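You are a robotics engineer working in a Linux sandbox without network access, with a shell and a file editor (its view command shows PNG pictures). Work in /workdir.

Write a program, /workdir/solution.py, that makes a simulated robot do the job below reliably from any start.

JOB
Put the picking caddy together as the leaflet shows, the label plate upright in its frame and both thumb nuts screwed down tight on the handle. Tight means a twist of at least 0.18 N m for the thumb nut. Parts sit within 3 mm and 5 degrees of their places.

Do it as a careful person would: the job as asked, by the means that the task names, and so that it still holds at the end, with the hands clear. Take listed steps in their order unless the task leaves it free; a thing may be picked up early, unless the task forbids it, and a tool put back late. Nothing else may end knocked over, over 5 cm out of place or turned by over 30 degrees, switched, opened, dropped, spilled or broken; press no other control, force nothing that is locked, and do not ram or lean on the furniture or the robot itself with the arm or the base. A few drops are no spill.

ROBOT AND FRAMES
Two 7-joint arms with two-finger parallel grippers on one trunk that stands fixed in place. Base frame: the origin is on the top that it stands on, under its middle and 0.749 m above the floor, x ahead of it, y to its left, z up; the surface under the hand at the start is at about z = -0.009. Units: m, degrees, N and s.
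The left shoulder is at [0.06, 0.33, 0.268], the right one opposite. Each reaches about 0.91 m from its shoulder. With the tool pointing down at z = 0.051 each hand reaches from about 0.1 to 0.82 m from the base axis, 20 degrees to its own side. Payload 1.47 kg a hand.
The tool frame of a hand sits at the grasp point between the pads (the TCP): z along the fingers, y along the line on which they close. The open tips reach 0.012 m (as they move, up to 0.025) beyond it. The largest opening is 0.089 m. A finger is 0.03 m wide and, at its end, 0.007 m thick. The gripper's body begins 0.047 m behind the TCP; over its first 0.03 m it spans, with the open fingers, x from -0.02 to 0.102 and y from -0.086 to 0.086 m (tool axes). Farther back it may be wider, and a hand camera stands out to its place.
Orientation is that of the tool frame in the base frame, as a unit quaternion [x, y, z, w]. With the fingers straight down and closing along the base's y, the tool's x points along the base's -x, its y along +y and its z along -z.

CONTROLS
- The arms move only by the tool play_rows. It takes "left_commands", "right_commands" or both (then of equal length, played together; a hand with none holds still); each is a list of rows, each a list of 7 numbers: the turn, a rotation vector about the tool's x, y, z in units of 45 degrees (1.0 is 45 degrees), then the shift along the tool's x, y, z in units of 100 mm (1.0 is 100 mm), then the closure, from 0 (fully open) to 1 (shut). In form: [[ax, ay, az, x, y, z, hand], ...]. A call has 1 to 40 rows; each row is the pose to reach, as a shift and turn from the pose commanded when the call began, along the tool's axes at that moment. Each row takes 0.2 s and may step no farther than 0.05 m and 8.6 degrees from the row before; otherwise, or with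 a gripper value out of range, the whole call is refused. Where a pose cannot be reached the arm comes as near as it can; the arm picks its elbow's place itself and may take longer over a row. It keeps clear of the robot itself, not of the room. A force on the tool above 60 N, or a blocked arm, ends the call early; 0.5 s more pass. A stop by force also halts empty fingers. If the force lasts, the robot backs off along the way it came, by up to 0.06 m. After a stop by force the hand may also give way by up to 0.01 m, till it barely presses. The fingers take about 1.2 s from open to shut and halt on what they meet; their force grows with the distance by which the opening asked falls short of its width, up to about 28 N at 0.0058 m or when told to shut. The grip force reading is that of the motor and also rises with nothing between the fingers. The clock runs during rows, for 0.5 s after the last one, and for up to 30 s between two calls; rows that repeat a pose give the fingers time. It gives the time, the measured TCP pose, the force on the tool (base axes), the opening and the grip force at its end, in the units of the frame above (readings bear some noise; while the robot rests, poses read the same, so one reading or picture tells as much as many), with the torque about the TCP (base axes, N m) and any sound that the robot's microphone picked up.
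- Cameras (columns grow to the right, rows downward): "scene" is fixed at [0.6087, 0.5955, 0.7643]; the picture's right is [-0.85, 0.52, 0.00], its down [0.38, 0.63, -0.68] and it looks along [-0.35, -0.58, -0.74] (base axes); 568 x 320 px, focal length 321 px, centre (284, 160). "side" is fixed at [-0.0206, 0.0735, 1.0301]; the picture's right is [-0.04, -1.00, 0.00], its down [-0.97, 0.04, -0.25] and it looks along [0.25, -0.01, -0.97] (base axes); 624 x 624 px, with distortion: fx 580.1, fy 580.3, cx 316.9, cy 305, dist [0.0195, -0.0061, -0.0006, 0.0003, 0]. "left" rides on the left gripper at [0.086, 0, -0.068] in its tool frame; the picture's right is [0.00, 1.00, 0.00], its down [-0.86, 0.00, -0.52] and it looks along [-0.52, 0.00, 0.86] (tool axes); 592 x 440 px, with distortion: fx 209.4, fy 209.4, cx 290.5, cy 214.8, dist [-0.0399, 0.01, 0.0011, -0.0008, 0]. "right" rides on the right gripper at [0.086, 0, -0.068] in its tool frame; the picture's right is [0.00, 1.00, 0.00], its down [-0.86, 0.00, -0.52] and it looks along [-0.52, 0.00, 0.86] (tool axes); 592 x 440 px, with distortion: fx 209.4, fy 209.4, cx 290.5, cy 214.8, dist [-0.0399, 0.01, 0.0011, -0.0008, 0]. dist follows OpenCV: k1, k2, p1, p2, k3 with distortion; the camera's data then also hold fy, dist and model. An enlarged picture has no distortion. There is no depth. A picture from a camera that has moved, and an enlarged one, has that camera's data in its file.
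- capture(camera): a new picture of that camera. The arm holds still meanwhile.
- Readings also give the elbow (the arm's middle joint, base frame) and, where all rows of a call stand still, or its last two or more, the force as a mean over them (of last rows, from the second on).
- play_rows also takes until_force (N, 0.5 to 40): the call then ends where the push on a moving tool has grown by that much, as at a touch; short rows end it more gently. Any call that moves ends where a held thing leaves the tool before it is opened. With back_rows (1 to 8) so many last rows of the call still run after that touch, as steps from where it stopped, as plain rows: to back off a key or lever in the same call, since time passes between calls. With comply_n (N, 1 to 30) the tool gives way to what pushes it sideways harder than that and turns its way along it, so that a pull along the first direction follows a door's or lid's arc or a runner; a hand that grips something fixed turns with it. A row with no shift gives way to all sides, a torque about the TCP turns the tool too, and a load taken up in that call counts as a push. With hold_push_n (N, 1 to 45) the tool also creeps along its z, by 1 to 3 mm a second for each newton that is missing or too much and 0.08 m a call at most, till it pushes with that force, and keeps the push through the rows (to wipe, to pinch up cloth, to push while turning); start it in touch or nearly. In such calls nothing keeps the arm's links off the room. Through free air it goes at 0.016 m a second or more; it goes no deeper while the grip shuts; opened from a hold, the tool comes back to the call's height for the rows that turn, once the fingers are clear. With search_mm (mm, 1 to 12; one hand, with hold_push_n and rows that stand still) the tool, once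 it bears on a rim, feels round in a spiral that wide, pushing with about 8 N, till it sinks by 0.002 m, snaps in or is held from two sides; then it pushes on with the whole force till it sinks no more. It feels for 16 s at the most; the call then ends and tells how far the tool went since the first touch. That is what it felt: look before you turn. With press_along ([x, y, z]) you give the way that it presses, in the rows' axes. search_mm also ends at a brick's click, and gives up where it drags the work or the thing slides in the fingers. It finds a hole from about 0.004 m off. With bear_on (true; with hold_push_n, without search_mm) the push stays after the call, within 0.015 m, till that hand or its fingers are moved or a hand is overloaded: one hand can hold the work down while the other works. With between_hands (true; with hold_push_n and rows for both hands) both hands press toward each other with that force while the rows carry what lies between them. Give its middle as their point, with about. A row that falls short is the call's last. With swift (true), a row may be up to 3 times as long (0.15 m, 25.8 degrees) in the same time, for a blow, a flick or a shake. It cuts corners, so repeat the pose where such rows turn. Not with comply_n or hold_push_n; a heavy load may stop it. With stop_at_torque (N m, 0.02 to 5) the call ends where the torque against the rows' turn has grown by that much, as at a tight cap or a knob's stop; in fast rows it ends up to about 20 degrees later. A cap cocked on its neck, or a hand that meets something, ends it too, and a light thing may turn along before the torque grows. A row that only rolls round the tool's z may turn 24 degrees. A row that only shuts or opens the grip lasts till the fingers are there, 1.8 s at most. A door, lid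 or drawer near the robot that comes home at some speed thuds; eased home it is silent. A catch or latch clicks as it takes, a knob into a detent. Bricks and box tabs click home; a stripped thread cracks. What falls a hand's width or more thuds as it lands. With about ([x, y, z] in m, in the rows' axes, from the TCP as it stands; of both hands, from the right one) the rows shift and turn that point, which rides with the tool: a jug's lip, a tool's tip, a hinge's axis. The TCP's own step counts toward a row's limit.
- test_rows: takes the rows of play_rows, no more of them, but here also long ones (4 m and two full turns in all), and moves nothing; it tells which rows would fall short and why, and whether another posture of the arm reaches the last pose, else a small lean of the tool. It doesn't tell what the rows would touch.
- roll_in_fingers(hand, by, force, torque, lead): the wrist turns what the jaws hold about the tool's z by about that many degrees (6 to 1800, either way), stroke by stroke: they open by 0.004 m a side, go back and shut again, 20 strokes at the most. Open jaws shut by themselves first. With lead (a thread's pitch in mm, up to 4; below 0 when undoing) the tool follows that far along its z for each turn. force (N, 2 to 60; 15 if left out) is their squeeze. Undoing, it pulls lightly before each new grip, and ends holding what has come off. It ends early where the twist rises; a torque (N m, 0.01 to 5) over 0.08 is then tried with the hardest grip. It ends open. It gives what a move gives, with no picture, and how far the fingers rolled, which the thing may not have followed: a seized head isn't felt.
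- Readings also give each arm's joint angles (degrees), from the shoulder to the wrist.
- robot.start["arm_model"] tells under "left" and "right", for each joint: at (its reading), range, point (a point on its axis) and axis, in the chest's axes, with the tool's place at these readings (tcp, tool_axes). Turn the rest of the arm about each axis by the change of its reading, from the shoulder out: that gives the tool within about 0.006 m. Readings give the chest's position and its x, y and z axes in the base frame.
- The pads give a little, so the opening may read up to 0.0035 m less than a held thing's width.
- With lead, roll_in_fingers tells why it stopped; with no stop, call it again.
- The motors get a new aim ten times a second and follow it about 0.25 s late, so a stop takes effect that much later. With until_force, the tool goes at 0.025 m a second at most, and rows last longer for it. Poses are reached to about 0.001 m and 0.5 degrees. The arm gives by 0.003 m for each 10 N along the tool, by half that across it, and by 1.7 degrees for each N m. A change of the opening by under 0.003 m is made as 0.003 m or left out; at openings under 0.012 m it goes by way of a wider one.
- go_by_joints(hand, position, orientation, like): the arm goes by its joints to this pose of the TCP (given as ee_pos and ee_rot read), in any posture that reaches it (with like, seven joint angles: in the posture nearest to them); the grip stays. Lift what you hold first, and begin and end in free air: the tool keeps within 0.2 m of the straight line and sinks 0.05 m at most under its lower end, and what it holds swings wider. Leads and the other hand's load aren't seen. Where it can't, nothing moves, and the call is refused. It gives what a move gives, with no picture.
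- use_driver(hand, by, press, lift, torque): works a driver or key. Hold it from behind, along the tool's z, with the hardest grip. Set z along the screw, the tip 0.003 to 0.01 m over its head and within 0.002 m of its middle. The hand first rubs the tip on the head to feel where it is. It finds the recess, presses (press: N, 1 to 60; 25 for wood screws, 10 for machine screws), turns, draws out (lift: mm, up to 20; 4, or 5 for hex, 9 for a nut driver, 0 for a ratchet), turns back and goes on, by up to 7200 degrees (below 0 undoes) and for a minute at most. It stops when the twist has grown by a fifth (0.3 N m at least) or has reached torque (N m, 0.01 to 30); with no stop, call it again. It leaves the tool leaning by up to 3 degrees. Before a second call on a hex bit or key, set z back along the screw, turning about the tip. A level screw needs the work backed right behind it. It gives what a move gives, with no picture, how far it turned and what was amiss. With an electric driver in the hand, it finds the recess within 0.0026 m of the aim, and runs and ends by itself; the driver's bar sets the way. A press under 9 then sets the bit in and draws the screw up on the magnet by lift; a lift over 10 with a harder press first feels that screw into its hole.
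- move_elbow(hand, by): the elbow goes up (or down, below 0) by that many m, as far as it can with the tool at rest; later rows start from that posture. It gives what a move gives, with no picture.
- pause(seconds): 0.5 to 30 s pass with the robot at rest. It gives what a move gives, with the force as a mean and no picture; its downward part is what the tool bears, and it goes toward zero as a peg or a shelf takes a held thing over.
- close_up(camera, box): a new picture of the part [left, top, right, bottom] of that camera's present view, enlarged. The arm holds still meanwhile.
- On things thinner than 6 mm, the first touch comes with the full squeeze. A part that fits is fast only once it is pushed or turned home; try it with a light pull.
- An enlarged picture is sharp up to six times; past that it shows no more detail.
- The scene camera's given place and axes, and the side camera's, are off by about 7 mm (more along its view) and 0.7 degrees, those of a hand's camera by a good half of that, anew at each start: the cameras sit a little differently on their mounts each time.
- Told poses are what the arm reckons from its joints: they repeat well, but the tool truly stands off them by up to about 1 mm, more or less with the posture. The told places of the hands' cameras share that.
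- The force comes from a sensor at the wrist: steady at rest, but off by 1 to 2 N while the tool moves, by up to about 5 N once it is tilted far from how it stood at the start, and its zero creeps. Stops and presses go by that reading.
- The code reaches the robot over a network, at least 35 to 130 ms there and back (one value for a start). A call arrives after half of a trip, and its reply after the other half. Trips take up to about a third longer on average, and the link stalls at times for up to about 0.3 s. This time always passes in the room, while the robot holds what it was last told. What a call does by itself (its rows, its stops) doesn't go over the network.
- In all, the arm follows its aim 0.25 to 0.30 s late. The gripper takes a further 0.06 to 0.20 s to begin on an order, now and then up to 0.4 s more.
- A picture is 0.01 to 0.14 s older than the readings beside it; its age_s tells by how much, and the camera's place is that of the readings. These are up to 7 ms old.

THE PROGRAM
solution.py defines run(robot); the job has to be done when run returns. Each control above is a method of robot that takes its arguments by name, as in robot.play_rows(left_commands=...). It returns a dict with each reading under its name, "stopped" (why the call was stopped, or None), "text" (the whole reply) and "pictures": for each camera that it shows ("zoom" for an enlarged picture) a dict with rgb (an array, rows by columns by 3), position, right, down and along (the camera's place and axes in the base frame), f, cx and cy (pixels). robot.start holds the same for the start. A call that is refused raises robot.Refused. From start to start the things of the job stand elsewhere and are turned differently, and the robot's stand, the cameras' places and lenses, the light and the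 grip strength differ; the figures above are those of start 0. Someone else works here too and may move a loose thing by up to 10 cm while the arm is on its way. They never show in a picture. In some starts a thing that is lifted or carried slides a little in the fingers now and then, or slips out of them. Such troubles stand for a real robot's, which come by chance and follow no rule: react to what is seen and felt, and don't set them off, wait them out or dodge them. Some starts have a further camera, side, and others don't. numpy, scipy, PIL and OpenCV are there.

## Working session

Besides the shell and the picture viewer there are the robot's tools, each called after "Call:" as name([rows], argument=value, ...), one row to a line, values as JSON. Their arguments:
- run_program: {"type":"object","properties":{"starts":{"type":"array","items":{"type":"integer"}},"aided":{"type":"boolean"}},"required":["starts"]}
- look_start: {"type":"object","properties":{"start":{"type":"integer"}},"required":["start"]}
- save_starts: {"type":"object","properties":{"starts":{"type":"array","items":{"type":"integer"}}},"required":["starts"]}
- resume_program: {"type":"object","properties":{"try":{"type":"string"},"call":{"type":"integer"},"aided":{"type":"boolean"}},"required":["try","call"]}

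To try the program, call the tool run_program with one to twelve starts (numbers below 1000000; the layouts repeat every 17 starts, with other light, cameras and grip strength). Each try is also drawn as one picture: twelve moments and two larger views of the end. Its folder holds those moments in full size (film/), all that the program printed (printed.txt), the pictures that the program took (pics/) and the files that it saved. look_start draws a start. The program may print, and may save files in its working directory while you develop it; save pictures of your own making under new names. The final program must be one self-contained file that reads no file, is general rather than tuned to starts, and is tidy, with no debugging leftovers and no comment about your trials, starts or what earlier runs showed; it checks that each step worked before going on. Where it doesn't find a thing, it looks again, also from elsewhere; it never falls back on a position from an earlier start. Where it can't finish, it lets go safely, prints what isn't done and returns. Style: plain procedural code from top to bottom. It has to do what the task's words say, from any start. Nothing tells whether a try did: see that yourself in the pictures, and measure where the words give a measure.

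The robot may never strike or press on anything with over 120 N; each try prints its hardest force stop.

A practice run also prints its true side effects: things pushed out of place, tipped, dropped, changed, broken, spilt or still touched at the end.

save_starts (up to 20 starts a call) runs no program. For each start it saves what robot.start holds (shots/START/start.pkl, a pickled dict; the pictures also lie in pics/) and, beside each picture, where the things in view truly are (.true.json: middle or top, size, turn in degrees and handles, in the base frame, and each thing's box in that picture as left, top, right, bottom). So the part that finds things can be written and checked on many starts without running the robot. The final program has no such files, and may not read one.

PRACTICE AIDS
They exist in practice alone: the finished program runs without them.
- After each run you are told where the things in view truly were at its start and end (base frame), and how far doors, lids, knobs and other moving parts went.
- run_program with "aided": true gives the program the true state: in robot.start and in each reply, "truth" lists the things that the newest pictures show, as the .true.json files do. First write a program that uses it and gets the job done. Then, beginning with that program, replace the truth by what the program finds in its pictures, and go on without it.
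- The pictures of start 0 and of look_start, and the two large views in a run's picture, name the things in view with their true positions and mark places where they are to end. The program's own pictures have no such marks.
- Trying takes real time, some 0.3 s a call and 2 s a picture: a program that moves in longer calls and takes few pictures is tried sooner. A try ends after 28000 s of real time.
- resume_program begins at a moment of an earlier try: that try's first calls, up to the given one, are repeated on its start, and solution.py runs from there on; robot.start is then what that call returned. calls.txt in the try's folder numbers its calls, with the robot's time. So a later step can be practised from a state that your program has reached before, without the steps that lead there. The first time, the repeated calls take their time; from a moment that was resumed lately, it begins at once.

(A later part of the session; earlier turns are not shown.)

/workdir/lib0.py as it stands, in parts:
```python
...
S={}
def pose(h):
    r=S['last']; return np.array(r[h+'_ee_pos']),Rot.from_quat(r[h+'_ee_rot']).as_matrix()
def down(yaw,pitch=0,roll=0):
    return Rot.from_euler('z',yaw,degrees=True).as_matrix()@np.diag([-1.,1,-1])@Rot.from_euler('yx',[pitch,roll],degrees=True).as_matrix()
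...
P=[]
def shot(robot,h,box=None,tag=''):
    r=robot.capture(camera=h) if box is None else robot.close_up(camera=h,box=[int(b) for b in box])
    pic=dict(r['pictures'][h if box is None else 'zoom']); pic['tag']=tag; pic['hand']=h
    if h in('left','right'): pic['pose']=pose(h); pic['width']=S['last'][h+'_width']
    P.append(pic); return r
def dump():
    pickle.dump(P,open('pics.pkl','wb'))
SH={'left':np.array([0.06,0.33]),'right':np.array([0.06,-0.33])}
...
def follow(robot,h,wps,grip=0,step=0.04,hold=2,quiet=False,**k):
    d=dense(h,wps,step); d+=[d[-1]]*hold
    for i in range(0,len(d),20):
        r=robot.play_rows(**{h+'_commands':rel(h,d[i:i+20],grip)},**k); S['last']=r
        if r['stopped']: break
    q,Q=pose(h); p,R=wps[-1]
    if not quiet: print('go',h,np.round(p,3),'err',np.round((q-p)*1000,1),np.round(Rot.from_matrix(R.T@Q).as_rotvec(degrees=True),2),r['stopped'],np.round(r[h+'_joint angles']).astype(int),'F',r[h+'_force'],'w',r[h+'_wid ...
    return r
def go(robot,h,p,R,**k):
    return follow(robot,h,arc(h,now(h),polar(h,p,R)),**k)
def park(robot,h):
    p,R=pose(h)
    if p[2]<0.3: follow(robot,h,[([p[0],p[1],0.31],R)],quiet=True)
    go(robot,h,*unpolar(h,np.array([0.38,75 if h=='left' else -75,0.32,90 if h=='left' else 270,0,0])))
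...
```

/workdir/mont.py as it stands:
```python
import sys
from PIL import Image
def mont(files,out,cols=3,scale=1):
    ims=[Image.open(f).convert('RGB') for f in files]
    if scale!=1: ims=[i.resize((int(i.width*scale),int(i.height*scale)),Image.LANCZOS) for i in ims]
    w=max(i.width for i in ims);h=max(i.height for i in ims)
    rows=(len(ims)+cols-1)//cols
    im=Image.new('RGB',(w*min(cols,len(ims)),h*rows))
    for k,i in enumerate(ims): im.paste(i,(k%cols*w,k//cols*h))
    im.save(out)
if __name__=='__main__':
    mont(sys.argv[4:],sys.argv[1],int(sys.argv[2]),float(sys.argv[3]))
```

View /workdir/pics/m.png

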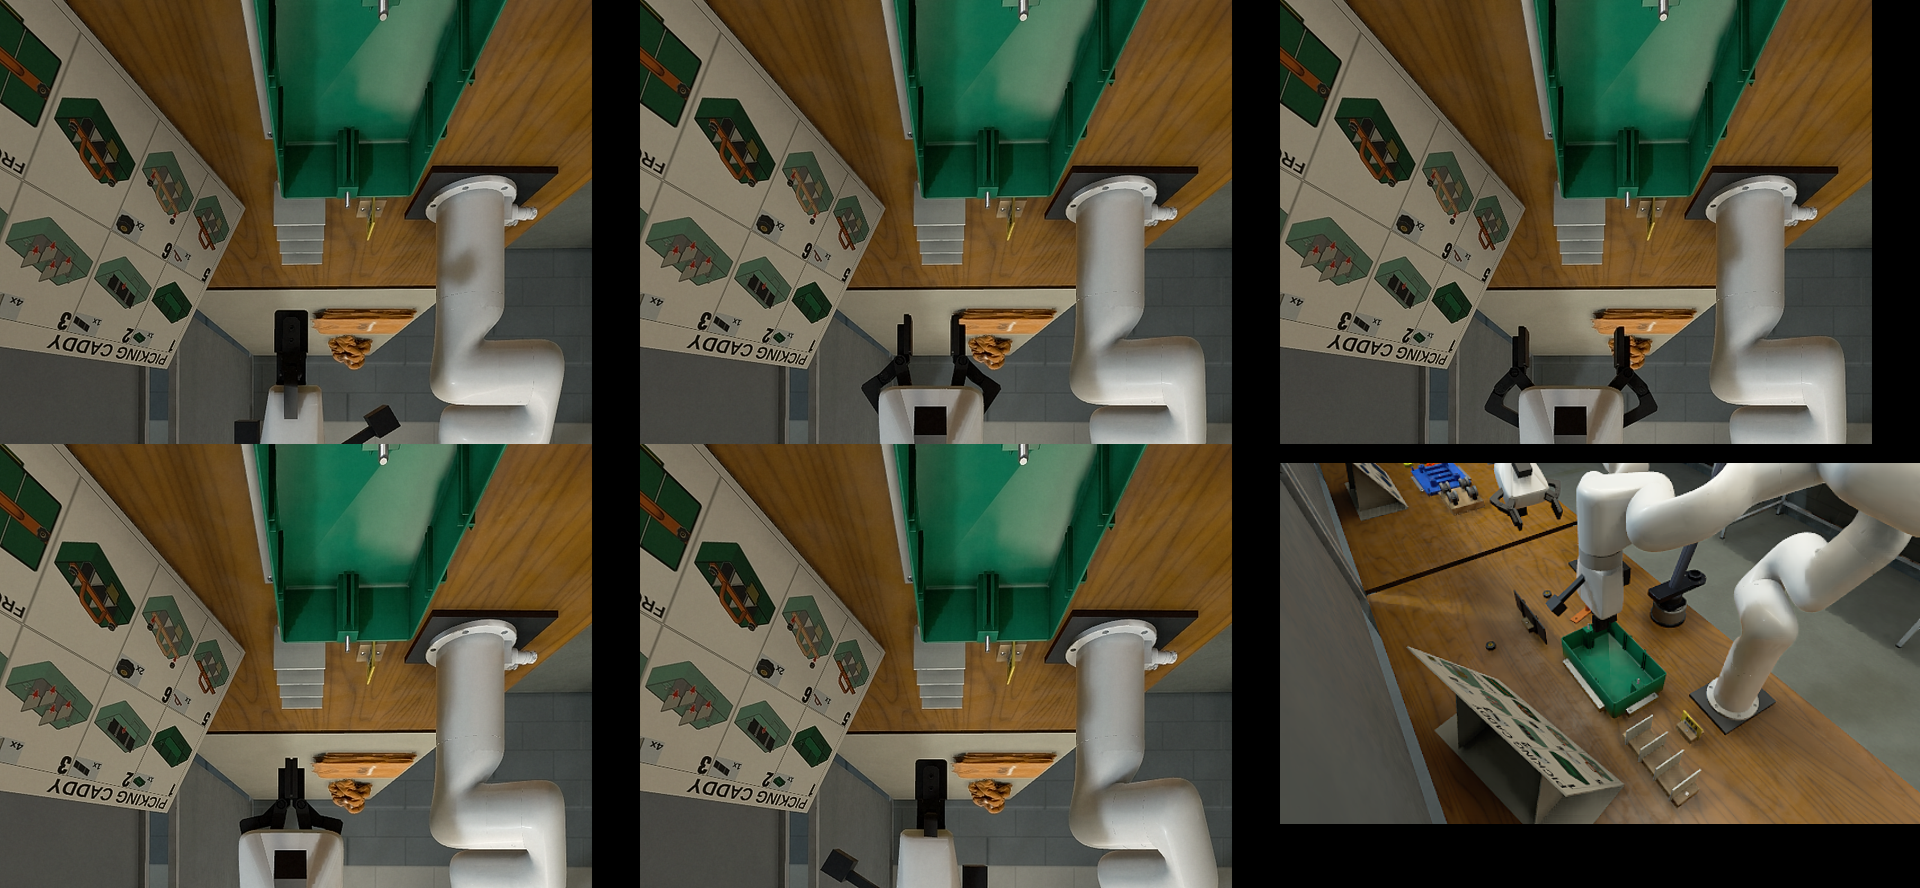

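```bash
cd /workdir; cat >> lib0.py <<'E'
import cv2
CAMP=np.array([0.087,0,-0.068]); CAMR=np.array([[0,1,0],[-0.857,0,-0.515],[-0.515,0,0.857]]).T
def zoom(robot,h,X,z,tag=''):
    p,R=pose(h); c=(R@CAMR).T@(np.array(X)-p-R@CAMP); s=robot.start['pictures'][h]
    x,y=c[:2]/c[2]; r2=x*x+y*y; k=1+s['dist'][0]*r2+s['dist'][1]*r2*r2
    u,v=s['f']*x*k+s['cx'],s['f']*y*k+s['cy']; H,W=s['rgb'].shape[:2]; w,hh=W/z/2,H/z/2
    u=np.clip(u,w,W-w); v=np.clip(v,hh,H-hh)
    return shot(robot,h,[u-w,v-hh,u+w,v+hh],tag)
def camgo(robot,h,C,R,**k):
    return go(robot,h,np.array(C)-R@CAMP,R,**k)
def calset(robot,h,c):
    az=np.degrees(np.arctan2(*(np.array(c[:2])-SH[h])[::-1]))
    views=[(45,0,0,(0,0,0)),(90,20,0,(0.04,0,0)),(135,0,18,(0,0.05,-0.02)),(180,-15,0,(0,0,0.02)),(180,25,0,(-0.03,0,-0.05)),(225,0,-18,(0,-0.05,-0.02)),(270,20,0,(0,0,0.02)),(315,0,0,(0.03,0.03,0))]
    for yaw,pitch,roll,d in (views if h=='left' else views[::-1]):
        camgo(robot,h,np.array(c)+d,down(az+yaw,pitch,roll),grip=1); shot(robot,h,tag='cal')
    p,R=pose(h); zoom(robot,h,p+R[:,2]*0.015,5,'fingers')
E
cat lib0.py > solution.py; cat >> solution.py <<'E'
def run(robot):
    S['last']=robot.start
    park(robot,'left'); park(robot,'right')
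    T=np.array([0.287,-0.011,-0.003]); A=Rot.from_euler('z',-4,degrees=True).as_matrix()
    W=lambda *x:T+A@np.array(x)
    calset(robot,'left',[0.3,0,0.33]); park(robot,'left')
    calset(robot,'right',[0.3,0,0.33])
    h='right'
    def top(C,pts,tag,yaw=-90,pitch=20):
        camgo(robot,h,C,down(yaw,pitch),quiet=True); shot(robot,h,tag=tag)
        for X,z in pts: zoom(robot,h,X,z,tag+'z')
    feats=[(W(0.004,0.105,0.07),4),(W(0.004,-0.105,0.07),4),(W(-0.075,0.035,0.065),5),(W(-0.075,-0.035,0.065),5),(W(0.08,0.037,0.065),5),(W(0.08,-0.037,0.065),5)]
    top(W(0,0,0.22),feats,'mid')
    top(W(0.004,0.09,0.2),feats[:1],'postL')
    top(W(0.004,-0.09,0.2),feats[1:2],'postR')
    top(W(-0.08,0,0.2),feats,'frame')
    top(W(0.07,0.037,0.2),feats,'far')
    top(W(-0.15,0,0.2),feats[2:4],'framefront')
    lab=np.array([0.259,0.241,0.03]); div=np.array([0.364,0.179,0.034]); par=np.array([0.37,-0.293,0.035]); han=np.array([0.187,-0.312,0.0]); nut=np.array([0.127,-0.021,0.005])
    top([0.31,0.11,0.2],[(lab,4),(div,3)],'lab1')
    top([0.19,0.2,0.2],[(lab,4),(div,3)],'lab2')
    top([0.364,0.2,0.2],[(lab,4),(div,3)],'div')
    pp=[(par+A@[0,y,0],2.5) for y in(-0.07,0,0.07)]; hp=[(han+[-0.139*y,y,0],3) for y in (-0.1,0,0.1)]
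    top([0.37,-0.293,0.2],pp,'par1')
    top([0.46,-0.293,0.19],pp,'par2',yaw=-180)
    top([0.29,-0.3,0.2],pp+hp,'par3')
    top([0.24,-0.19,0.22],hp+[(nut,6)],'han')
    top([0.2,-0.05,0.18],[(nut,6)],'nut')
    top([0.44,-0.231,0.17],[([0.526,-0.231,0.005],5)],'nut2')
    top([0.5,-0.27,0.17],[([0.526,-0.231,0.005],5)],'nut2')
    follow(robot,h,[([0.4,-0.3,0.3],down(-90))])
    go(robot,'right',[0.33,-0.1,0.37],down(90,-58),grip=0)
    for yaw,g in ((0,1),(0,0.3),(90,1),(90,0.8),(90,0.55),(90,0)):
        go(robot,'left',[0.33,0.14,0.2],down(yaw),grip=g,hold=6)
        zoom(robot,h,[0.33,0.14,0.27],2.4,'grip'); P[-1]['other']=pose('left'); P[-1]['ow']=S['last']['left_width']
    dump()
E
```

```text
(no output)
```

Call:
run_program(starts=[11], aided=true)

```text
start 11: the program ran to its end; ended at 152 s after 139 calls; force stops 2, the hardest at 76 N; side effects: none; picture: runs/006_start11/film.png
truly, at the start (base frame, m): long partition middle [0.37, -0.293, 0.035], turned -94.0 degrees; short divider middle [0.375, 0.328, 0.034], turned -4.0 degrees; short divider middle [0.371, 0.278, 0.034], turned -4.0 degrees; short divider middle [0.368, 0.229, 0.034], turned -4.0 degrees; short divider middle [0.364, 0.179, 0.034], turned -4.0 degrees; label plate middle [0.259, 0.241, 0.027], turned -94.0 degrees; carry handle middle [0.187, -0.312, 0.029], turned -82.0 degrees; thumb nut middle [0.127, -0.021, 0.005], turned -97.0 degrees; thumb nut middle [0.526, -0.231, 0.005], turned 143.0 degrees; caddy tub middle [0.287, -0.011, 0.042], turned -94.0 degrees; leaflet middle [0.626, 0.022, 0.13], turned -89.0 degrees
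truly, at the end (base frame, m): long partition middle [0.37, -0.293, 0.035], turned -94.0 degrees; short divider middle [0.375, 0.328, 0.034], turned -4.0 degrees; short divider middle [0.371, 0.278, 0.034], turned -4.0 degrees; short divider middle [0.368, 0.229, 0.034], turned -4.0 degrees; short divider middle [0.364, 0.179, 0.034], turned -4.0 degrees; label plate middle [0.259, 0.241, 0.027], turned -94.0 degrees; carry handle middle [0.187, -0.312, 0.029], turned -82.0 degrees; thumb nut middle [0.127, -0.021, 0.005], turned -97.0 degrees; thumb nut middle [0.526, -0.231, 0.005], turned 143.0 degrees; caddy tub middle [0.287, -0.012, 0.042], turned -94.0 degrees; leaflet middle [0.626, 0.022, 0.13], turned -89.0 degrees
 0.5] w 0.0
go left [ 0.253 -0.034  0.256] err [ 0.1 -1.1 -0.3] [-0.47  0.08 -0.04] None [-10 -33  70 122  11  71  89] F [-0.1, 0.2, -0.1] w 0.0
go left [ 0.316 -0.056  0.262] err [ 0.2  0.3 -0.2] [0.19 0.31 0.11] None [-35 -24  80 112  25  74 118] F [-0.1, 0.1, 0.1] w 0.0
go left [0.158 0.697 0.32 ] err [ 0.3 -0.8  1.3] [ 0.01  0.11 -0.07] None [-58 -20 -14 121  -5  78 -85] F [0.1, 0.1, 0.1] w 0.0888
go right [0.416 0.044 0.262] err [-0.   0.1  1.3] [-0.11 -0.01  0.03] None [  72    9  -28  102    4   70 -146] F [-0.1, 0.1, 0.3] w 0.0
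go right [ 0.347 -0.034  0.256] err [ 0.1 -0.3 -0.5] [ 0.05 -0.15 -0.07] None [  67   -9  -30  122   15   72 -111] F [0.5, 1.0, -0.6] w 0.0
go right [ 0.334 -0.133  0.245] err [-1.2  0.2 -0.5] [0.03 0.16 0.38] None [ 47 -40  -5 153 -16  52 -48] F [0.6, -1.0, 0.4] w 0.0
go right [ 0.241 -0.041  0.182] err [-0.4 -1.5  0.4] [-0.07 -0.05 -0.28] None [ 51 -41  10 169   8  27  -1] F [1.2, -0.6, -0.5] w 0.0
go right [ 0.24  -0.082  0.307] err [ 0.8  0.2 -0.5] [ 0.24  0.05 -0.17] None [ 46 -21   6 123   2  93  -3] F [0.0, 0.4, 0.3] w 0.0
go right [0.211 0.057 0.245] err [-0.2 -0.1  0.1] [0.11 0.06 0.14] None [ 46 -23  17 140  23  49  41] F [0.8, 0.4, -0.8] w 0.0
go right [0.293 0.034 0.236] err [ 0.6 -0.   0.2] [-0.1   0.15 -0.06] None [ 26  -6  40 121 -17  68 109] F [0.0, -0.9, 0.6] w 0.0
go right [0.286 0.086 0.262] err [-0.   0.5  0. ] [-0.07 -0.09 -0.11] None [ 24   0  38 112   0  69 142] F [-0.1, 0.0, -0.1] w 0.0
go right [ 0.4 -0.3  0.3] err [ 1.6  0.9 -0.9] [ 0.41 -0.08 -0.16] None [ 95 -67 -51 125 -48 104 -37] F [0.0, -0.3, 0.2] w 0.0888
go right [ 0.33 -0.1   0.37] err [-0.2 -0.4  0.3] [-0.25  0.05  0.05] None [ 65 -58 -39 150  20  47 112] F [2.3, 0.6, -1.7] w 0.0888
go left [0.33 0.14 0.2 ] err [ 0.3  0.1 -0.7] [-0.34 -0.11 -0.  ] None [   9  -28   24  146   13   61 -156] F [0.0, 0.4, 0.1] w 0.0
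go left [0.33 0.14 0.2 ] err [ 0.2 -0.2  0.5] [0.34 0.11 0.  ] None [   9  -28   24  146   13   61 -156] F [0.0, 0.3, 0.0] w 0.0624
go left [0.33 0.14 0.2 ] err [-0.1  0.4  0. ] [-0.08 -0.08 -0.  ] None [-10 -34  41 145  24  64 -76] F [0.0, 0.3, 0.0] w 0.0
go left [0.33 0.14 0.2 ] err [ 0.4 -1.   0. ] [-0.08 -0.08 -0.  ] None [-10 -34  41 145  24  64 -76] F [0.1, 0.2, 0.2] w 0.0179
go left [0.33 0.14 0.2 ] err [-0.6  0.2 -0.2] [ 0.41  0.08 -0.  ] None [-10 -35  41 146  24  64 -76] F [0.0, 0.2, 0.1] w 0.04
go left [0.33 0.14 0.2 ] err [ 0.3  0.1 -0.2] [-0.16 -0.16 -0.  ] None [-10 -34  41 145  24  64 -76] F [0.1, 0.3, 0.2] w 0.0883
```

```bash
cd /workdir; d=$(ls -d runs/* | tail -1); head -12 $d/printed.txt; python3 mont.py pics/m.png 4 0.8 $(ls $d/pics/*right.png | sed -n 2,9p)
```

```text
go left [0.158 0.697 0.32 ] err [0.1 0.2 0.2] [ 0.08 -0.24  0.06] None [-19 -29 -44 120 -20  82 -71] F [-0.1, 0.2, 0.0] w 0.0888
go right [ 0.158 -0.697  0.32 ] err [-0.8 -0.2  0.8] [-0.08 -0.24  0.07] None [ -6 -37 -51 120 -28  86 -64] F [0.1, -0.2, -0.2] w 0.0888
go left [ 0.386 -0.014  0.262] err [ 0.3 -0.3 -0.4] [ 0.13  0.22 -0.03] None [  45    0    2  112    0   69 -143] F [0.0, 0.2, 0.2] w 0.0
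go left [0.387 0.034 0.236] err [-0.3  0.1  0.1] [ 0.15 -0.34 -0.01] None [  37   -1   -4  117   19   72 -118] F [-0.1, -0.1, 0.2] w 0.0
go left [0.334 0.133 0.245] err [ 1.4  0.4 -0.1] [0.05 0.17 0.2 ] None [ 29 -40  10 153  -3  51 -60] F [0.1, 0.0, 0.3] w 0.0
go left [0.24  0.082 0.307] err [-0.4 -0.6  0.6] [ 0.23 -0.21 -0.15] None [ 22 -23  26 122   8  94  -9] F [0.0, 0.1, -0.3] w 0.0
go left [0.241 0.041 0.182] err [-1.  -0.5 -0.3] [-0.35 -0.03 -0.18] None [ 37 -43  28 167  32  30 -17] F [0.2, 0.0, 0.8] w 0.0
go left [ 0.211 -0.057  0.245] err [0.6 0.4 0.4] [ 0.1  -0.05 -0.27] None [ 22 -27  37 139  35  54  31] F [0.1, -0.1, 0.5] w 0.0
go left [ 0.253 -0.034  0.256] err [ 0.1 -1.1 -0.3] [-0.47  0.08 -0.04] None [-10 -33  70 122  11  71  89] F [-0.1, 0.2, -0.1] w 0.0
go left [ 0.316 -0.056  0.262] err [ 0.2  0.3 -0.2] [0.19 0.31 0.11] None [-35 -24  80 112  25  74 118] F [-0.1, 0.1, 0.1] w 0.0
go left [0.158 0.697 0.32 ] err [ 0.3 -0.8  1.3] [ 0.01  0.11 -0.07] None [-58 -20 -14 121  -5  78 -85] F [0.1, 0.1, 0.1] w 0.0888
go right [0.416 0.044 0.262] err [-0.   0.1  1.3] [-0.11 -0.01  0.03] None [  72    9  -28  102    4   70 -146] F [-0.1, 0.1, 0.3] w 0.0
```

View /workdir/pics/m.png

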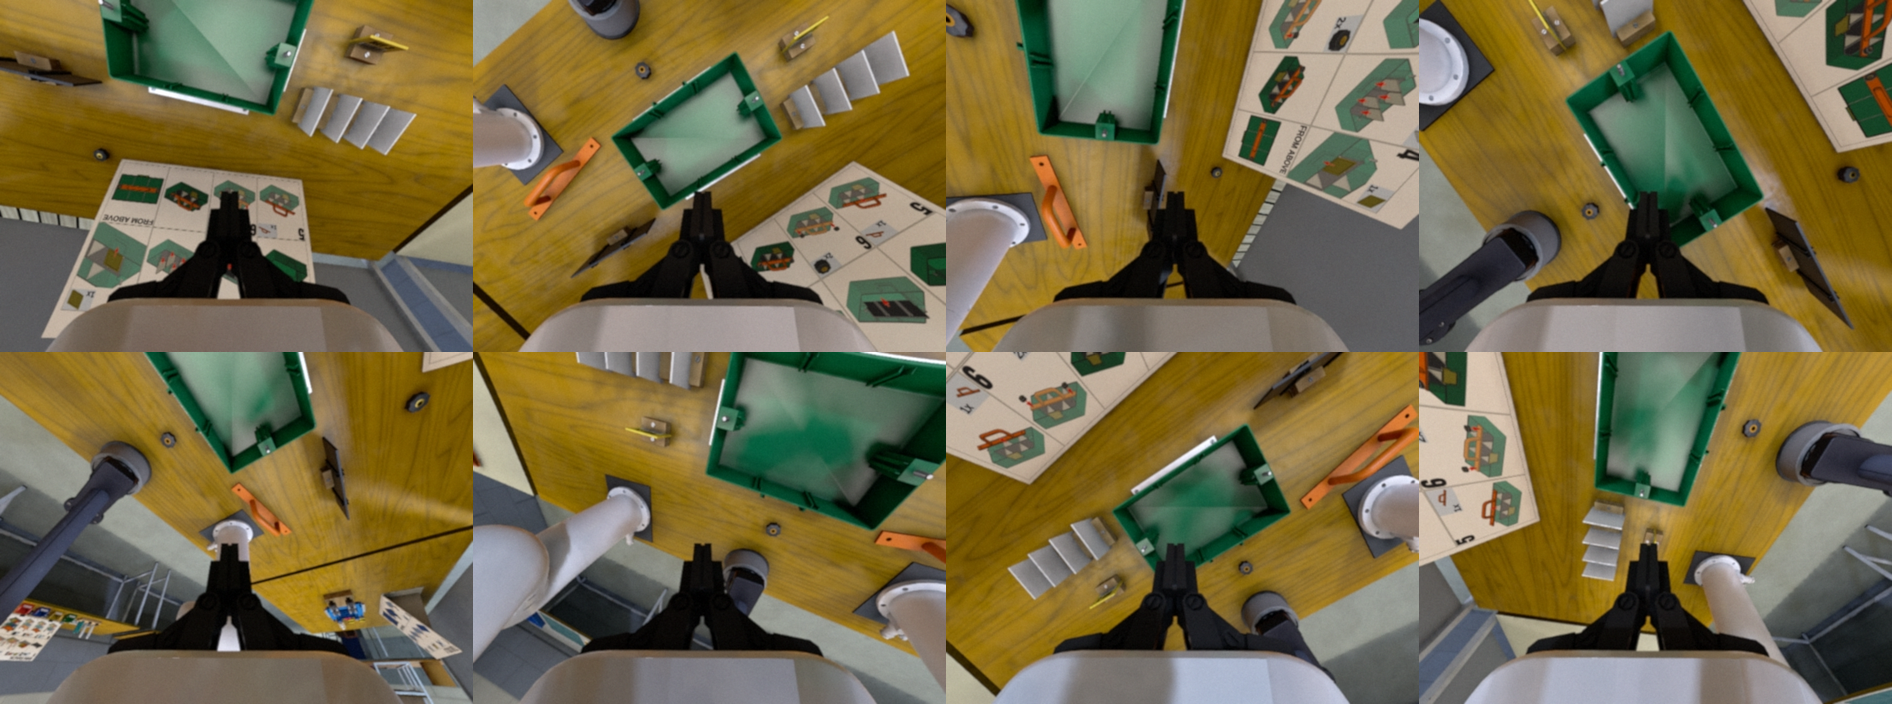

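```bash
cd /workdir; cat > cal.py <<'E'
import numpy as np, cv2, pickle, time, sys
from scipy.spatial.transform import Rotation as Rot
from scipy.optimize import least_squares
def view(pic,fix=np.zeros(6)):
    R=Rot.from_matrix(np.column_stack([pic['right'],pic['down'],pic['along']])).as_matrix()
    v=dict(pic); v.update(C=np.array(pic['position'])+R@fix[:3],R=R@Rot.from_rotvec(fix[3:6]).as_matrix(),F=np.array([pic['f'],pic.get('fy',pic['f'])]),c=np.array([pic['cx'],pic['cy']])-OFF,dist=np.array(pic.get('dist',np.zeros(5))))
    return v
OFF=0.5
def distort(n,d):
    x,y=n[...,0],n[...,1]; r2=np.minimum(x*x+y*y,6); k=1+r2*(d[0]+r2*(d[1]+r2*d[4]))
    return np.stack([x*k+2*d[2]*x*y+d[3]*(r2+2*x*x),y*k+d[2]*(r2+2*y*y)+2*d[3]*x*y],-1)
def project(v,X):
    c=(np.asarray(X)-v['C'])@v['R']
    return distort(c[...,:2]/np.maximum(c[...,2:],1e-4),v['dist'])*v['F']+v['c']
def rays(v,uv):
    t=(np.asarray(uv,float)-v['c'])/v['F']; n=t.copy()
    for _ in range(12): n=n+t-distort(n,v['dist'])
    d=np.concatenate([n,np.ones_like(n[...,:1])],-1)@v['R'].T
    return d/np.linalg.norm(d,axis=-1,keepdims=True)
def sphere(g):
    g=(g-500)/460; s=(g**2).sum(-1,keepdims=True); return np.concatenate([2*g,s-1],-1)/(1+s)
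def tracks(vs):
    dirs=sphere(np.stack(np.meshgrid(np.arange(1000.),np.arange(1000.)),-1))
    ims=[];masks=[]
    for v in vs:
        uv=project(v,v['C']+dirs).astype(np.float32)
        g=np.log(v['rgb'].astype(np.float32).mean(2)+20)
        m=np.full(g.shape,255,np.uint8); cx,cy=v['c'].astype(int)
        m[cy+145:]=0; cv2.fillPoly(m,[np.array([[cx-30,cy+5],[cx+30,cy+5],[cx+60,cy+80],[cx+190,cy+145],[cx-190,cy+145],[cx-60,cy+80]])],0)
        g=cv2.remap(g,uv,None,cv2.INTER_CUBIC,borderMode=cv2.BORDER_REPLICATE); m=cv2.remap(m,uv,None,cv2.INTER_NEAREST)
        g=cv2.GaussianBlur(g,(0,0),1.0)-cv2.GaussianBlur(g,(0,0),4)
        g=g/np.sqrt(cv2.GaussianBlur(g*g,(0,0),8)+0.03**2)
        ims.append(np.clip(128+45*g,0,255).astype(np.uint8)); masks.append(cv2.erode(m,np.ones((19,19))))
    obs=[]; free=np.full((1000,1000),255,np.uint8)
    for i in range(len(vs)):
        p=cv2.goodFeaturesToTrack(ims[i],120,0.05,10,mask=masks[i],blockSize=7)[:,0]
        o=np.full((len(p),len(vs),2),np.nan); o[:,i]=p
        d=sphere(p.astype(float)); X=vs[i]['C']+d*((vs[i]['C'][2]-0.03)/np.maximum(-d[:,2:],0.4))
        for j in range(len(vs)):
            if j==i: continue
            e=X-vs[j]['C']; e/=np.linalg.norm(e,axis=1,keepdims=True); q=(500+460*e[:,:2]/(1-e[:,2:])).astype(np.float32)
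            q,ok,_=cv2.calcOpticalFlowPyrLK(ims[i],ims[j],p,q,winSize=(13,13),maxLevel=2,flags=cv2.OPTFLOW_USE_INITIAL_FLOW)
            for k in np.flatnonzero(ok[:,0]):
                x,y=np.clip(q[k],0,999).astype(int)
                if masks[j][y,x] and cv2.matchTemplate(cv2.getRectSubPix(ims[i],(15,15),p[k]),cv2.getRectSubPix(ims[j],(15,15),q[k]),cv2.TM_CCOEFF_NORMED)[0,0]>0.88: o[k,j]=q[k]
        obs.append(o)
    obs=np.concatenate(obs); seen=~np.isnan(obs[...,0]); keep=seen.sum(1)>=3
    return sphere(np.nan_to_num(obs[keep])),seen[keep]
def solve(vs,d,seen,intr=False,sp=2e-4,sr=3e-4,verbose=True):
    C0=np.array([v['C'] for v in vs]); R0=np.array([v['R'] for v in vs]); n=len(vs)
    local=np.einsum('pvi,vij->pvj',d,R0)
    def miss(x):
        e=x[:6]+x[10:].reshape(n,6)
        C=C0+np.einsum('vij,vj->vi',R0,e[:,:3]); R=R0@Rot.from_rotvec(e[:,3:]).as_matrix()
        l=local
        if intr:
            nn=l[...,:2]/np.maximum(l[...,2:],.1); nn=nn*(1+x[6]+x[9]*(nn**2).sum(-1,keepdims=True))+x[7:9]; l=np.concatenate([nn,np.ones_like(nn[...,:1])],-1); l/=np.linalg.norm(l,axis=-1,keepdims=True)
        r=np.einsum('vij,pvj->pvi',R,l)*seen[...,None]
        # inverse depth along the mean ray, from the mean centre
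        m=r.sum(1); m/=np.linalg.norm(m,axis=1,keepdims=True)
        b=(C-(seen@C/seen.sum(1)[:,None])[:,None])*seen[...,None]
        A=np.eye(3)*seen.sum(1)[:,None,None]-r.transpose(0,2,1)@r
        rhs=(b-r*(r*b).sum(-1,keepdims=True)).sum(1)
        X=np.linalg.solve(A+1e-9*np.eye(3),rhs[...,None])[...,0]
        t=X[:,None]-b; t/=np.linalg.norm(t,axis=-1,keepdims=True)+1e-9
        return (t-r)*seen[...,None]*210
    prior=np.r_[[0.005]*3,[0.01]*3,[0.02]*4,([sp]*3+[sr]*3)*n]
    x=np.zeros(len(prior))
    for lim in (3,1,0.6):
        x=least_squares(lambda x:np.r_[miss(x)[seen].ravel()/0.5,x/prior],x,x_scale=prior,loss='soft_l1',max_nfev=8).x
        err=np.linalg.norm(miss(x),axis=-1)
        good=err.max(1)<lim; local,seen=local[good],seen[good]
    s=least_squares(lambda x:np.r_[miss(x)[seen].ravel()/0.5,x/prior],x,x_scale=prior,max_nfev=5); x=s.x
    sd=np.sqrt(np.diag(np.linalg.inv(s.jac.T@s.jac)))
    if verbose: print('n',len(seen),'/',len(d),'rms %.2f'%np.sqrt((miss(x)[seen]**2).sum(1).mean()),'t',np.round(x[:3]*1e3,2),'r',np.round(np.degrees(x[3:6]),3),'intr',np.round(x[6:10],4),'sd',np.round(sd[:3]*1e3,2),np.round(np.degrees(sd[3:6]),3),'view dev',np.round(x[10:].reshape(n,6).std(0)*[1e3,1e3,1e3,57,57,57],2))
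    return x
if __name__=='__main__':
    P=pickle.load(open(sys.argv[1]+'/pics.pkl','rb'))
    for h in ('left','right'):
        t=time.time(); vs=[view(p) for p in P if p['tag']=='cal' and p['hand']==h]
        d,seen=tracks(vs); print(time.time()-t)
        solve(vs,d,seen); solve(vs,d,seen,True); solve(vs,d,seen,sp=1e-5,sr=1e-5); print(time.time()-t)
        print([np.round(v['pose'][1].T@(v['C']-v['pose'][0])*1e3,1) for v in vs[:3]])
E
python3 cal.py runs/006_start11
```

```text
1.449437141418457
n 403 / 478 rms 0.21 t [-3.16  0.58 -9.93] r [-0.054  0.268  0.057] intr [ 0. -0. -0.  0.] sd [0.13 0.2  0.29] [0.025 0.024 0.043] view dev [0.1  0.05 0.09 0.   0.   0.01]
n 400 / 478 rms 0.21 t [ -2.92   0.68 -10.03] r [-0.087  0.277  0.065] intr [-0.0001 -0.0011 -0.0009  0.0001] sd [0.2  0.27 0.58] [0.046 0.025 0.043] view dev [0.09 0.05 0.08 0.   0.   0.01]
n 400 / 478 rms 0.22 t [ -3.14   0.6  -10.04] r [-0.059  0.274  0.038] intr [ 0.  0.  0. -0.] sd [0.1  0.13 0.1 ] [0.022 0.015 0.017] view dev [0. 0. 0. 0. 0. 0.]
5.611175537109375
[array([ 87.5,   0.8, -67.1]), array([ 87.3,   0.9, -67.1]), array([ 87.2,   0.6, -66.9])]
1.325395107269287
n 414 / 487 rms 0.22 t [ 2.17  1.64 -2.88] r [-0.168 -0.474  0.076] intr [-0.  0.  0.  0.] sd [0.13 0.2  0.3 ] [0.025 0.022 0.038] view dev [0.09 0.08 0.1  0.01 0.01 0.01]
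n 415 / 487 rms 0.22 t [ 2.32  1.89 -3.42] r [-0.206 -0.47   0.079] intr [-0.0017 -0.0006 -0.0016  0.0001] sd [0.22 0.28 0.63] [0.039 0.023 0.038] view dev [0.1  0.08 0.1  0.   0.01 0.01]
n 414 / 487 rms 0.23 t [ 2.11  1.61 -3.  ] r [-0.183 -0.469  0.092] intr [ 0. -0.  0. -0.] sd [0.1  0.13 0.12] [0.023 0.015 0.015] view dev [0. 0. 0. 0. 0. 0.]
5.596303701400757
[array([ 87.8,   0.5, -68.1]), array([ 88.2,   0.3, -67.9]), array([ 87.9,   0. , -68. ])]
```

```bash
cd /workdir; cat > t1.py <<'E'
import cal; from cal import *
P=pickle.load(open('runs/006_start11/pics.pkl','rb'))
FIX={}
for h in ('left','right'):
    vs=[view(p) for p in P if p['tag']=='cal' and p['hand']==h]; FIX[h]=solve(vs,*tracks(vs),verbose=False)[:6]
pickle.dump(FIX,open('fix11.pkl','wb'))
res=[]
for i,p in enumerate(P):
    if p['tag'].endswith('z'):
        a=view(full); b=view(p); b['R']=a['R']; b['C']=a['C']
        H,W=b['rgb'].shape[:2]; g=np.stack(np.meshgrid(np.arange(W),np.arange(H)),-1)
        uv=project(a,a['C']+rays(b,g)).astype(np.float32); z=b['f']/a['f']
        A=cv2.remap(a['rgb'].mean(2).astype(np.float32),uv,None,cv2.INTER_CUBIC); B=cv2.GaussianBlur(b['rgb'].mean(2).astype(np.float32),(0,0),z*0.7)
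        try:
            c,M=cv2.findTransformECC(A,B,np.eye(2,3,dtype=np.float32),cv2.MOTION_AFFINE); s=(M@[W/2,H/2,1]-[W/2,H/2])/z
            res.append([z,*s,M[0,0]-1,M[1,1]-1])
        except Exception: pass
    else: full=p
res=np.array(res); print(np.median(res,0),res.std(0)); print(np.round(res[:8],3))
print([(i,p['tag']) for i,p in enumerate(P) if not p['tag'].endswith('z')][16:])
E
python3 t1.py; d=runs/006_start11; python3 mont.py pics/m.png 8 0.4 $(ls $d/pics/*zoom.png)
```

```text
[ 3.81423114e+00 -5.14184529e-02 -8.72057263e-02 -6.36041164e-04
 -7.49826431e-05] [1.00702719 0.2808555  0.23444734 0.00990984 0.00888938]
[[ 3.772e+00 -2.590e-01  5.000e-03  3.000e-03  1.400e-02]
 [ 3.920e+00 -1.610e-01  2.000e-01 -4.000e-03 -6.000e-03]
 [ 4.767e+00 -5.600e-02  1.060e-01  1.100e-02 -7.000e-03]
 [ 4.838e+00 -5.700e-02 -1.930e-01  4.000e-03  9.000e-03]
 [ 4.761e+00  8.700e-02 -6.800e-02  6.000e-03  8.000e-03]
 [ 4.859e+00  1.220e-01 -2.510e-01  4.000e-03 -0.000e+00]
 [ 3.929e+00 -5.000e-03 -1.510e-01 -4.000e-03  2.000e-03]
 [ 3.960e+00 -1.290e-01  7.100e-02  1.000e-03  1.000e-03]]
[(16, 'cal'), (17, 'fingers'), (18, 'mid'), (25, 'postL'), (27, 'postR'), (29, 'frame'), (36, 'far'), (43, 'framefront'), (46, 'lab1'), (49, 'lab2'), (52, 'div'), (55, 'par1'), (59, 'par2'), (63, 'par3'), (70, 'han'), (75, 'nut'), (77, 'nut2'), (79, 'nut2'), (81, 'grip'), (82, 'grip'), (83, 'grip'), (84, 'grip'), (85, 'grip'), (86, 'grip')]
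```

View /workdir/pics/m.png

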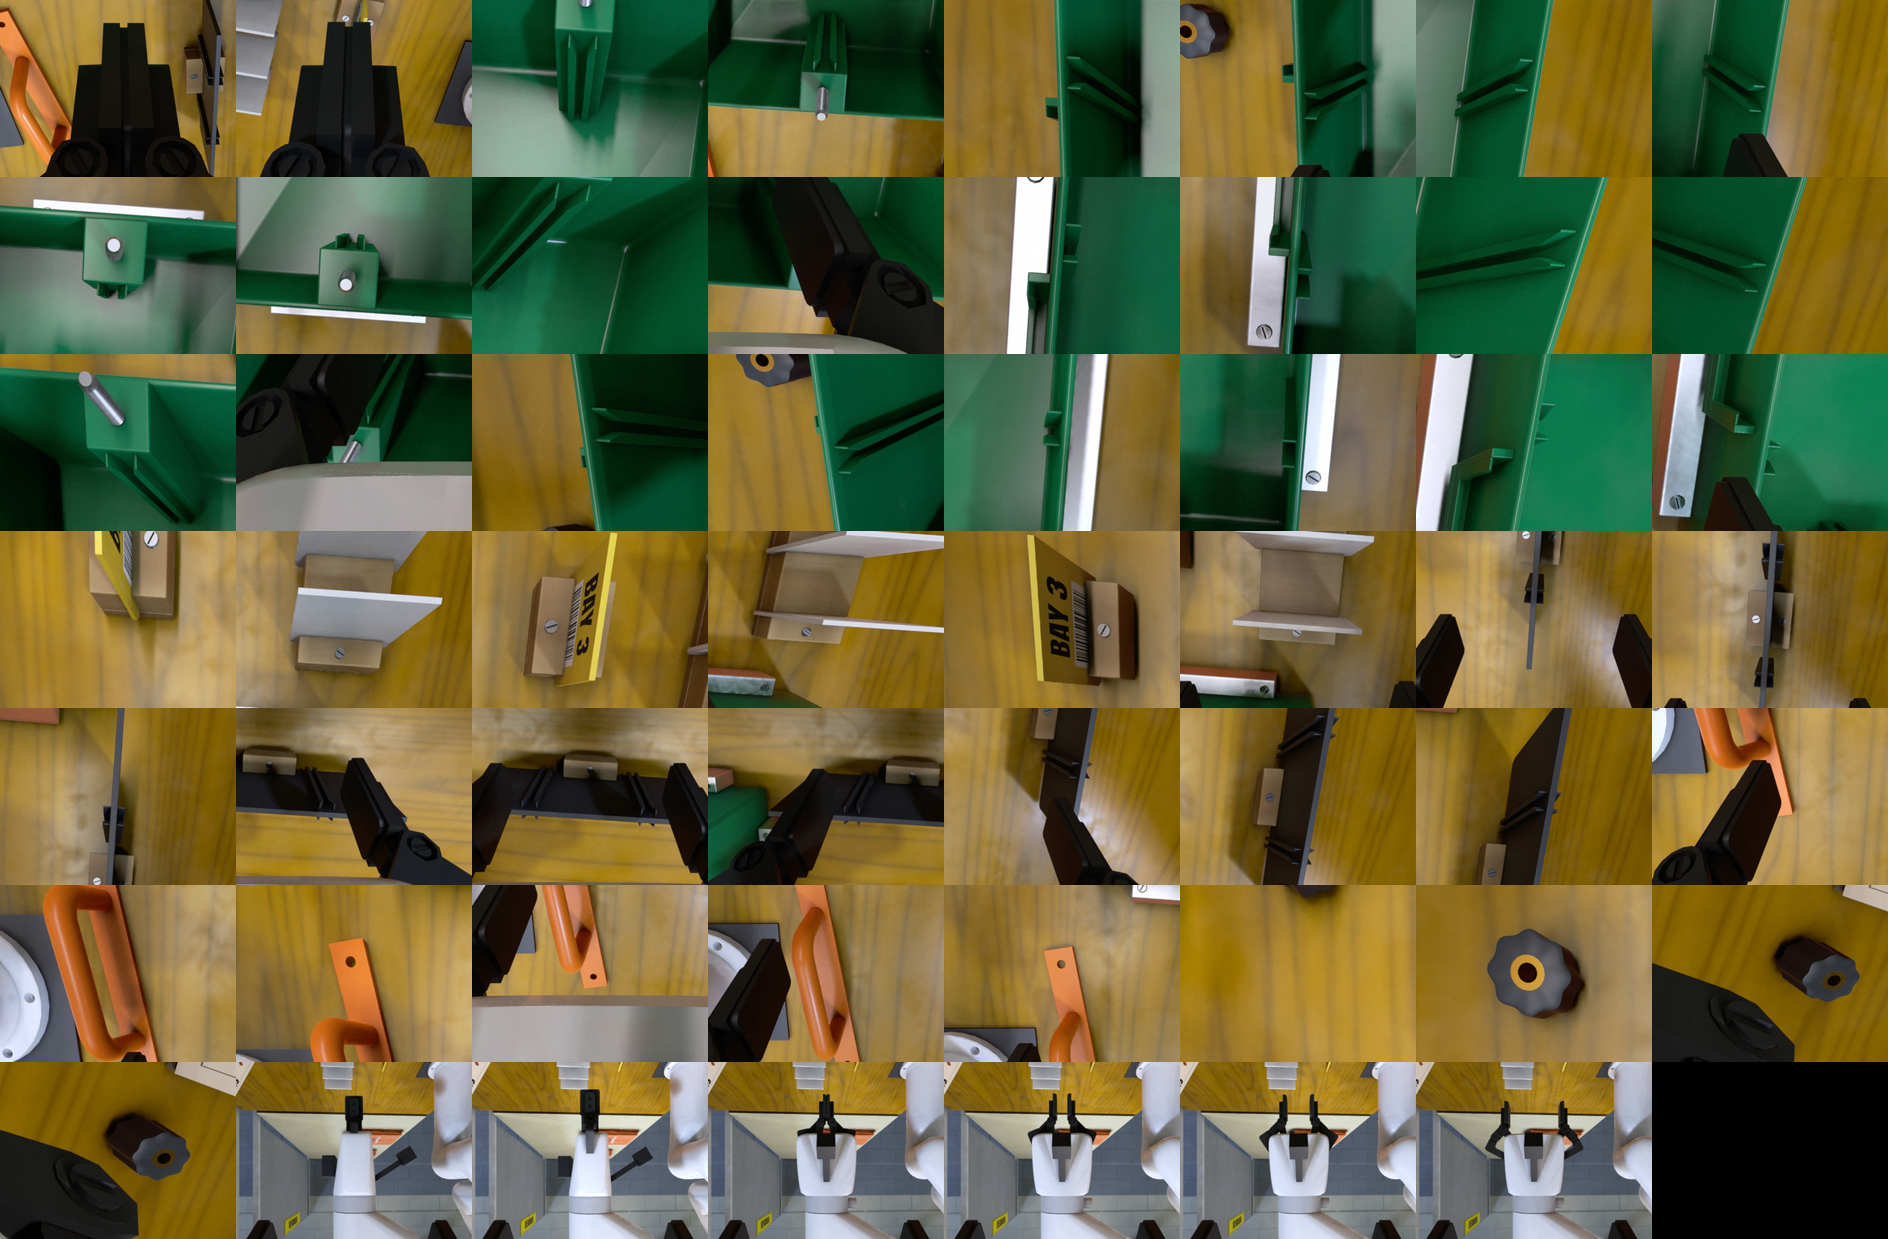

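```bash
cd /workdir; cat > orth.py <<'E'
from cal import *
def ortho(v,O,U,V,ur,vr,s,grid=10,gain=1.0,title=''):
    us=np.arange(ur[0]*s,ur[1]*s)/s; ws=np.arange(vr[1]*s,vr[0]*s,-1)/s
    X=np.array(O)+us[None,:,None]*1e-3*np.array(U)+ws[:,None,None]*1e-3*np.array(V)
    im=cv2.remap(v['rgb'],project(v,X).astype(np.float32),None,cv2.INTER_CUBIC)
    im=(255*(im/255)**(1/gain)).astype(np.uint8); o=im.copy()
    for u in range(int(np.ceil(ur[0]/grid))*grid,int(ur[1])+1,grid):
        x=int(round((u-ur[0])*s)); cv2.line(o,(x,0),(x,9999),(255,255,255),1); cv2.putText(im,str(u),(x+1,10),0,0.36,(255,0,255),1); cv2.putText(o,str(u),(x+1,10),0,0.36,(255,0,255),1)
    for w in range(int(np.ceil(vr[0]/grid))*grid,int(vr[1])+1,grid):
        y=int(round((vr[1]-w)*s)); cv2.line(o,(0,y),(9999,y),(255,255,255),1); cv2.putText(im,str(w),(0,y-1),0,0.36,(255,0,255),1); cv2.putText(o,str(w),(0,y-1),0,0.36,(255,0,255),1)
    im=cv2.addWeighted(im,0.78,o,0.22,0); cv2.putText(im,title,(30,im.shape[0]-5),0,0.5,(255,255,0),1)
    return im
def sheet(ims,out,width=1900):
    x=y=h=0; pos=[]
    for i in ims:
        if x+i.shape[1]>width: x=0; y+=h+4; h=0
        pos.append((x,y)); x+=i.shape[1]+4; h=max(h,i.shape[0])
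    A=np.zeros((y+h,max(p[0]+i.shape[1] for p,i in zip(pos,ims)),3),np.uint8)
    for (x,y),i in zip(pos,ims): A[y:y+i.shape[0],x:x+i.shape[1]]=i
    cv2.imwrite(out,A[...,::-1])
E
cat > t2.py <<'E'
from orth import *
P=pickle.load(open('runs/006_start11/pics.pkl','rb')); FIX=pickle.load(open('fix11.pkl','rb'))
V=[view(p,FIX[p['hand']]) for p in P]
A=Rot.from_euler('z',-4,degrees=True).as_matrix(); ex,ey,ez=A.T
T=np.array([0.287,-0.011,-0.003])+ex*0.004
ims=[]
for i in (2,4,11,15,13): ims.append(ortho(V[i],T+ez*0.07,ex,ey,(-92,92),(-130,130),2,20,title=str(i)))
for i,y in ((26,1),(28,-1),(20,-1),(37,1)): ims.append(ortho(V[i],T+ez*0.07,ex,ey,(-20,20),(110*y-22,110*y+22),10,5,1.3,title=str(i)))
for i,x,y in ((32,-1,1),(33,-1,-1),(41,1,1),(21,-1,1),(23,1,1),(24,1,-1)): ims.append(ortho(V[i],T+ez*0.07,ex,ey,(80*x-15,80*x+15),(35*y-15,35*y+15),10,5,1.5,title=str(i)))
sheet(ims,'pics/m.png')
E
python3 t2.py
```

```text
(no output)
```

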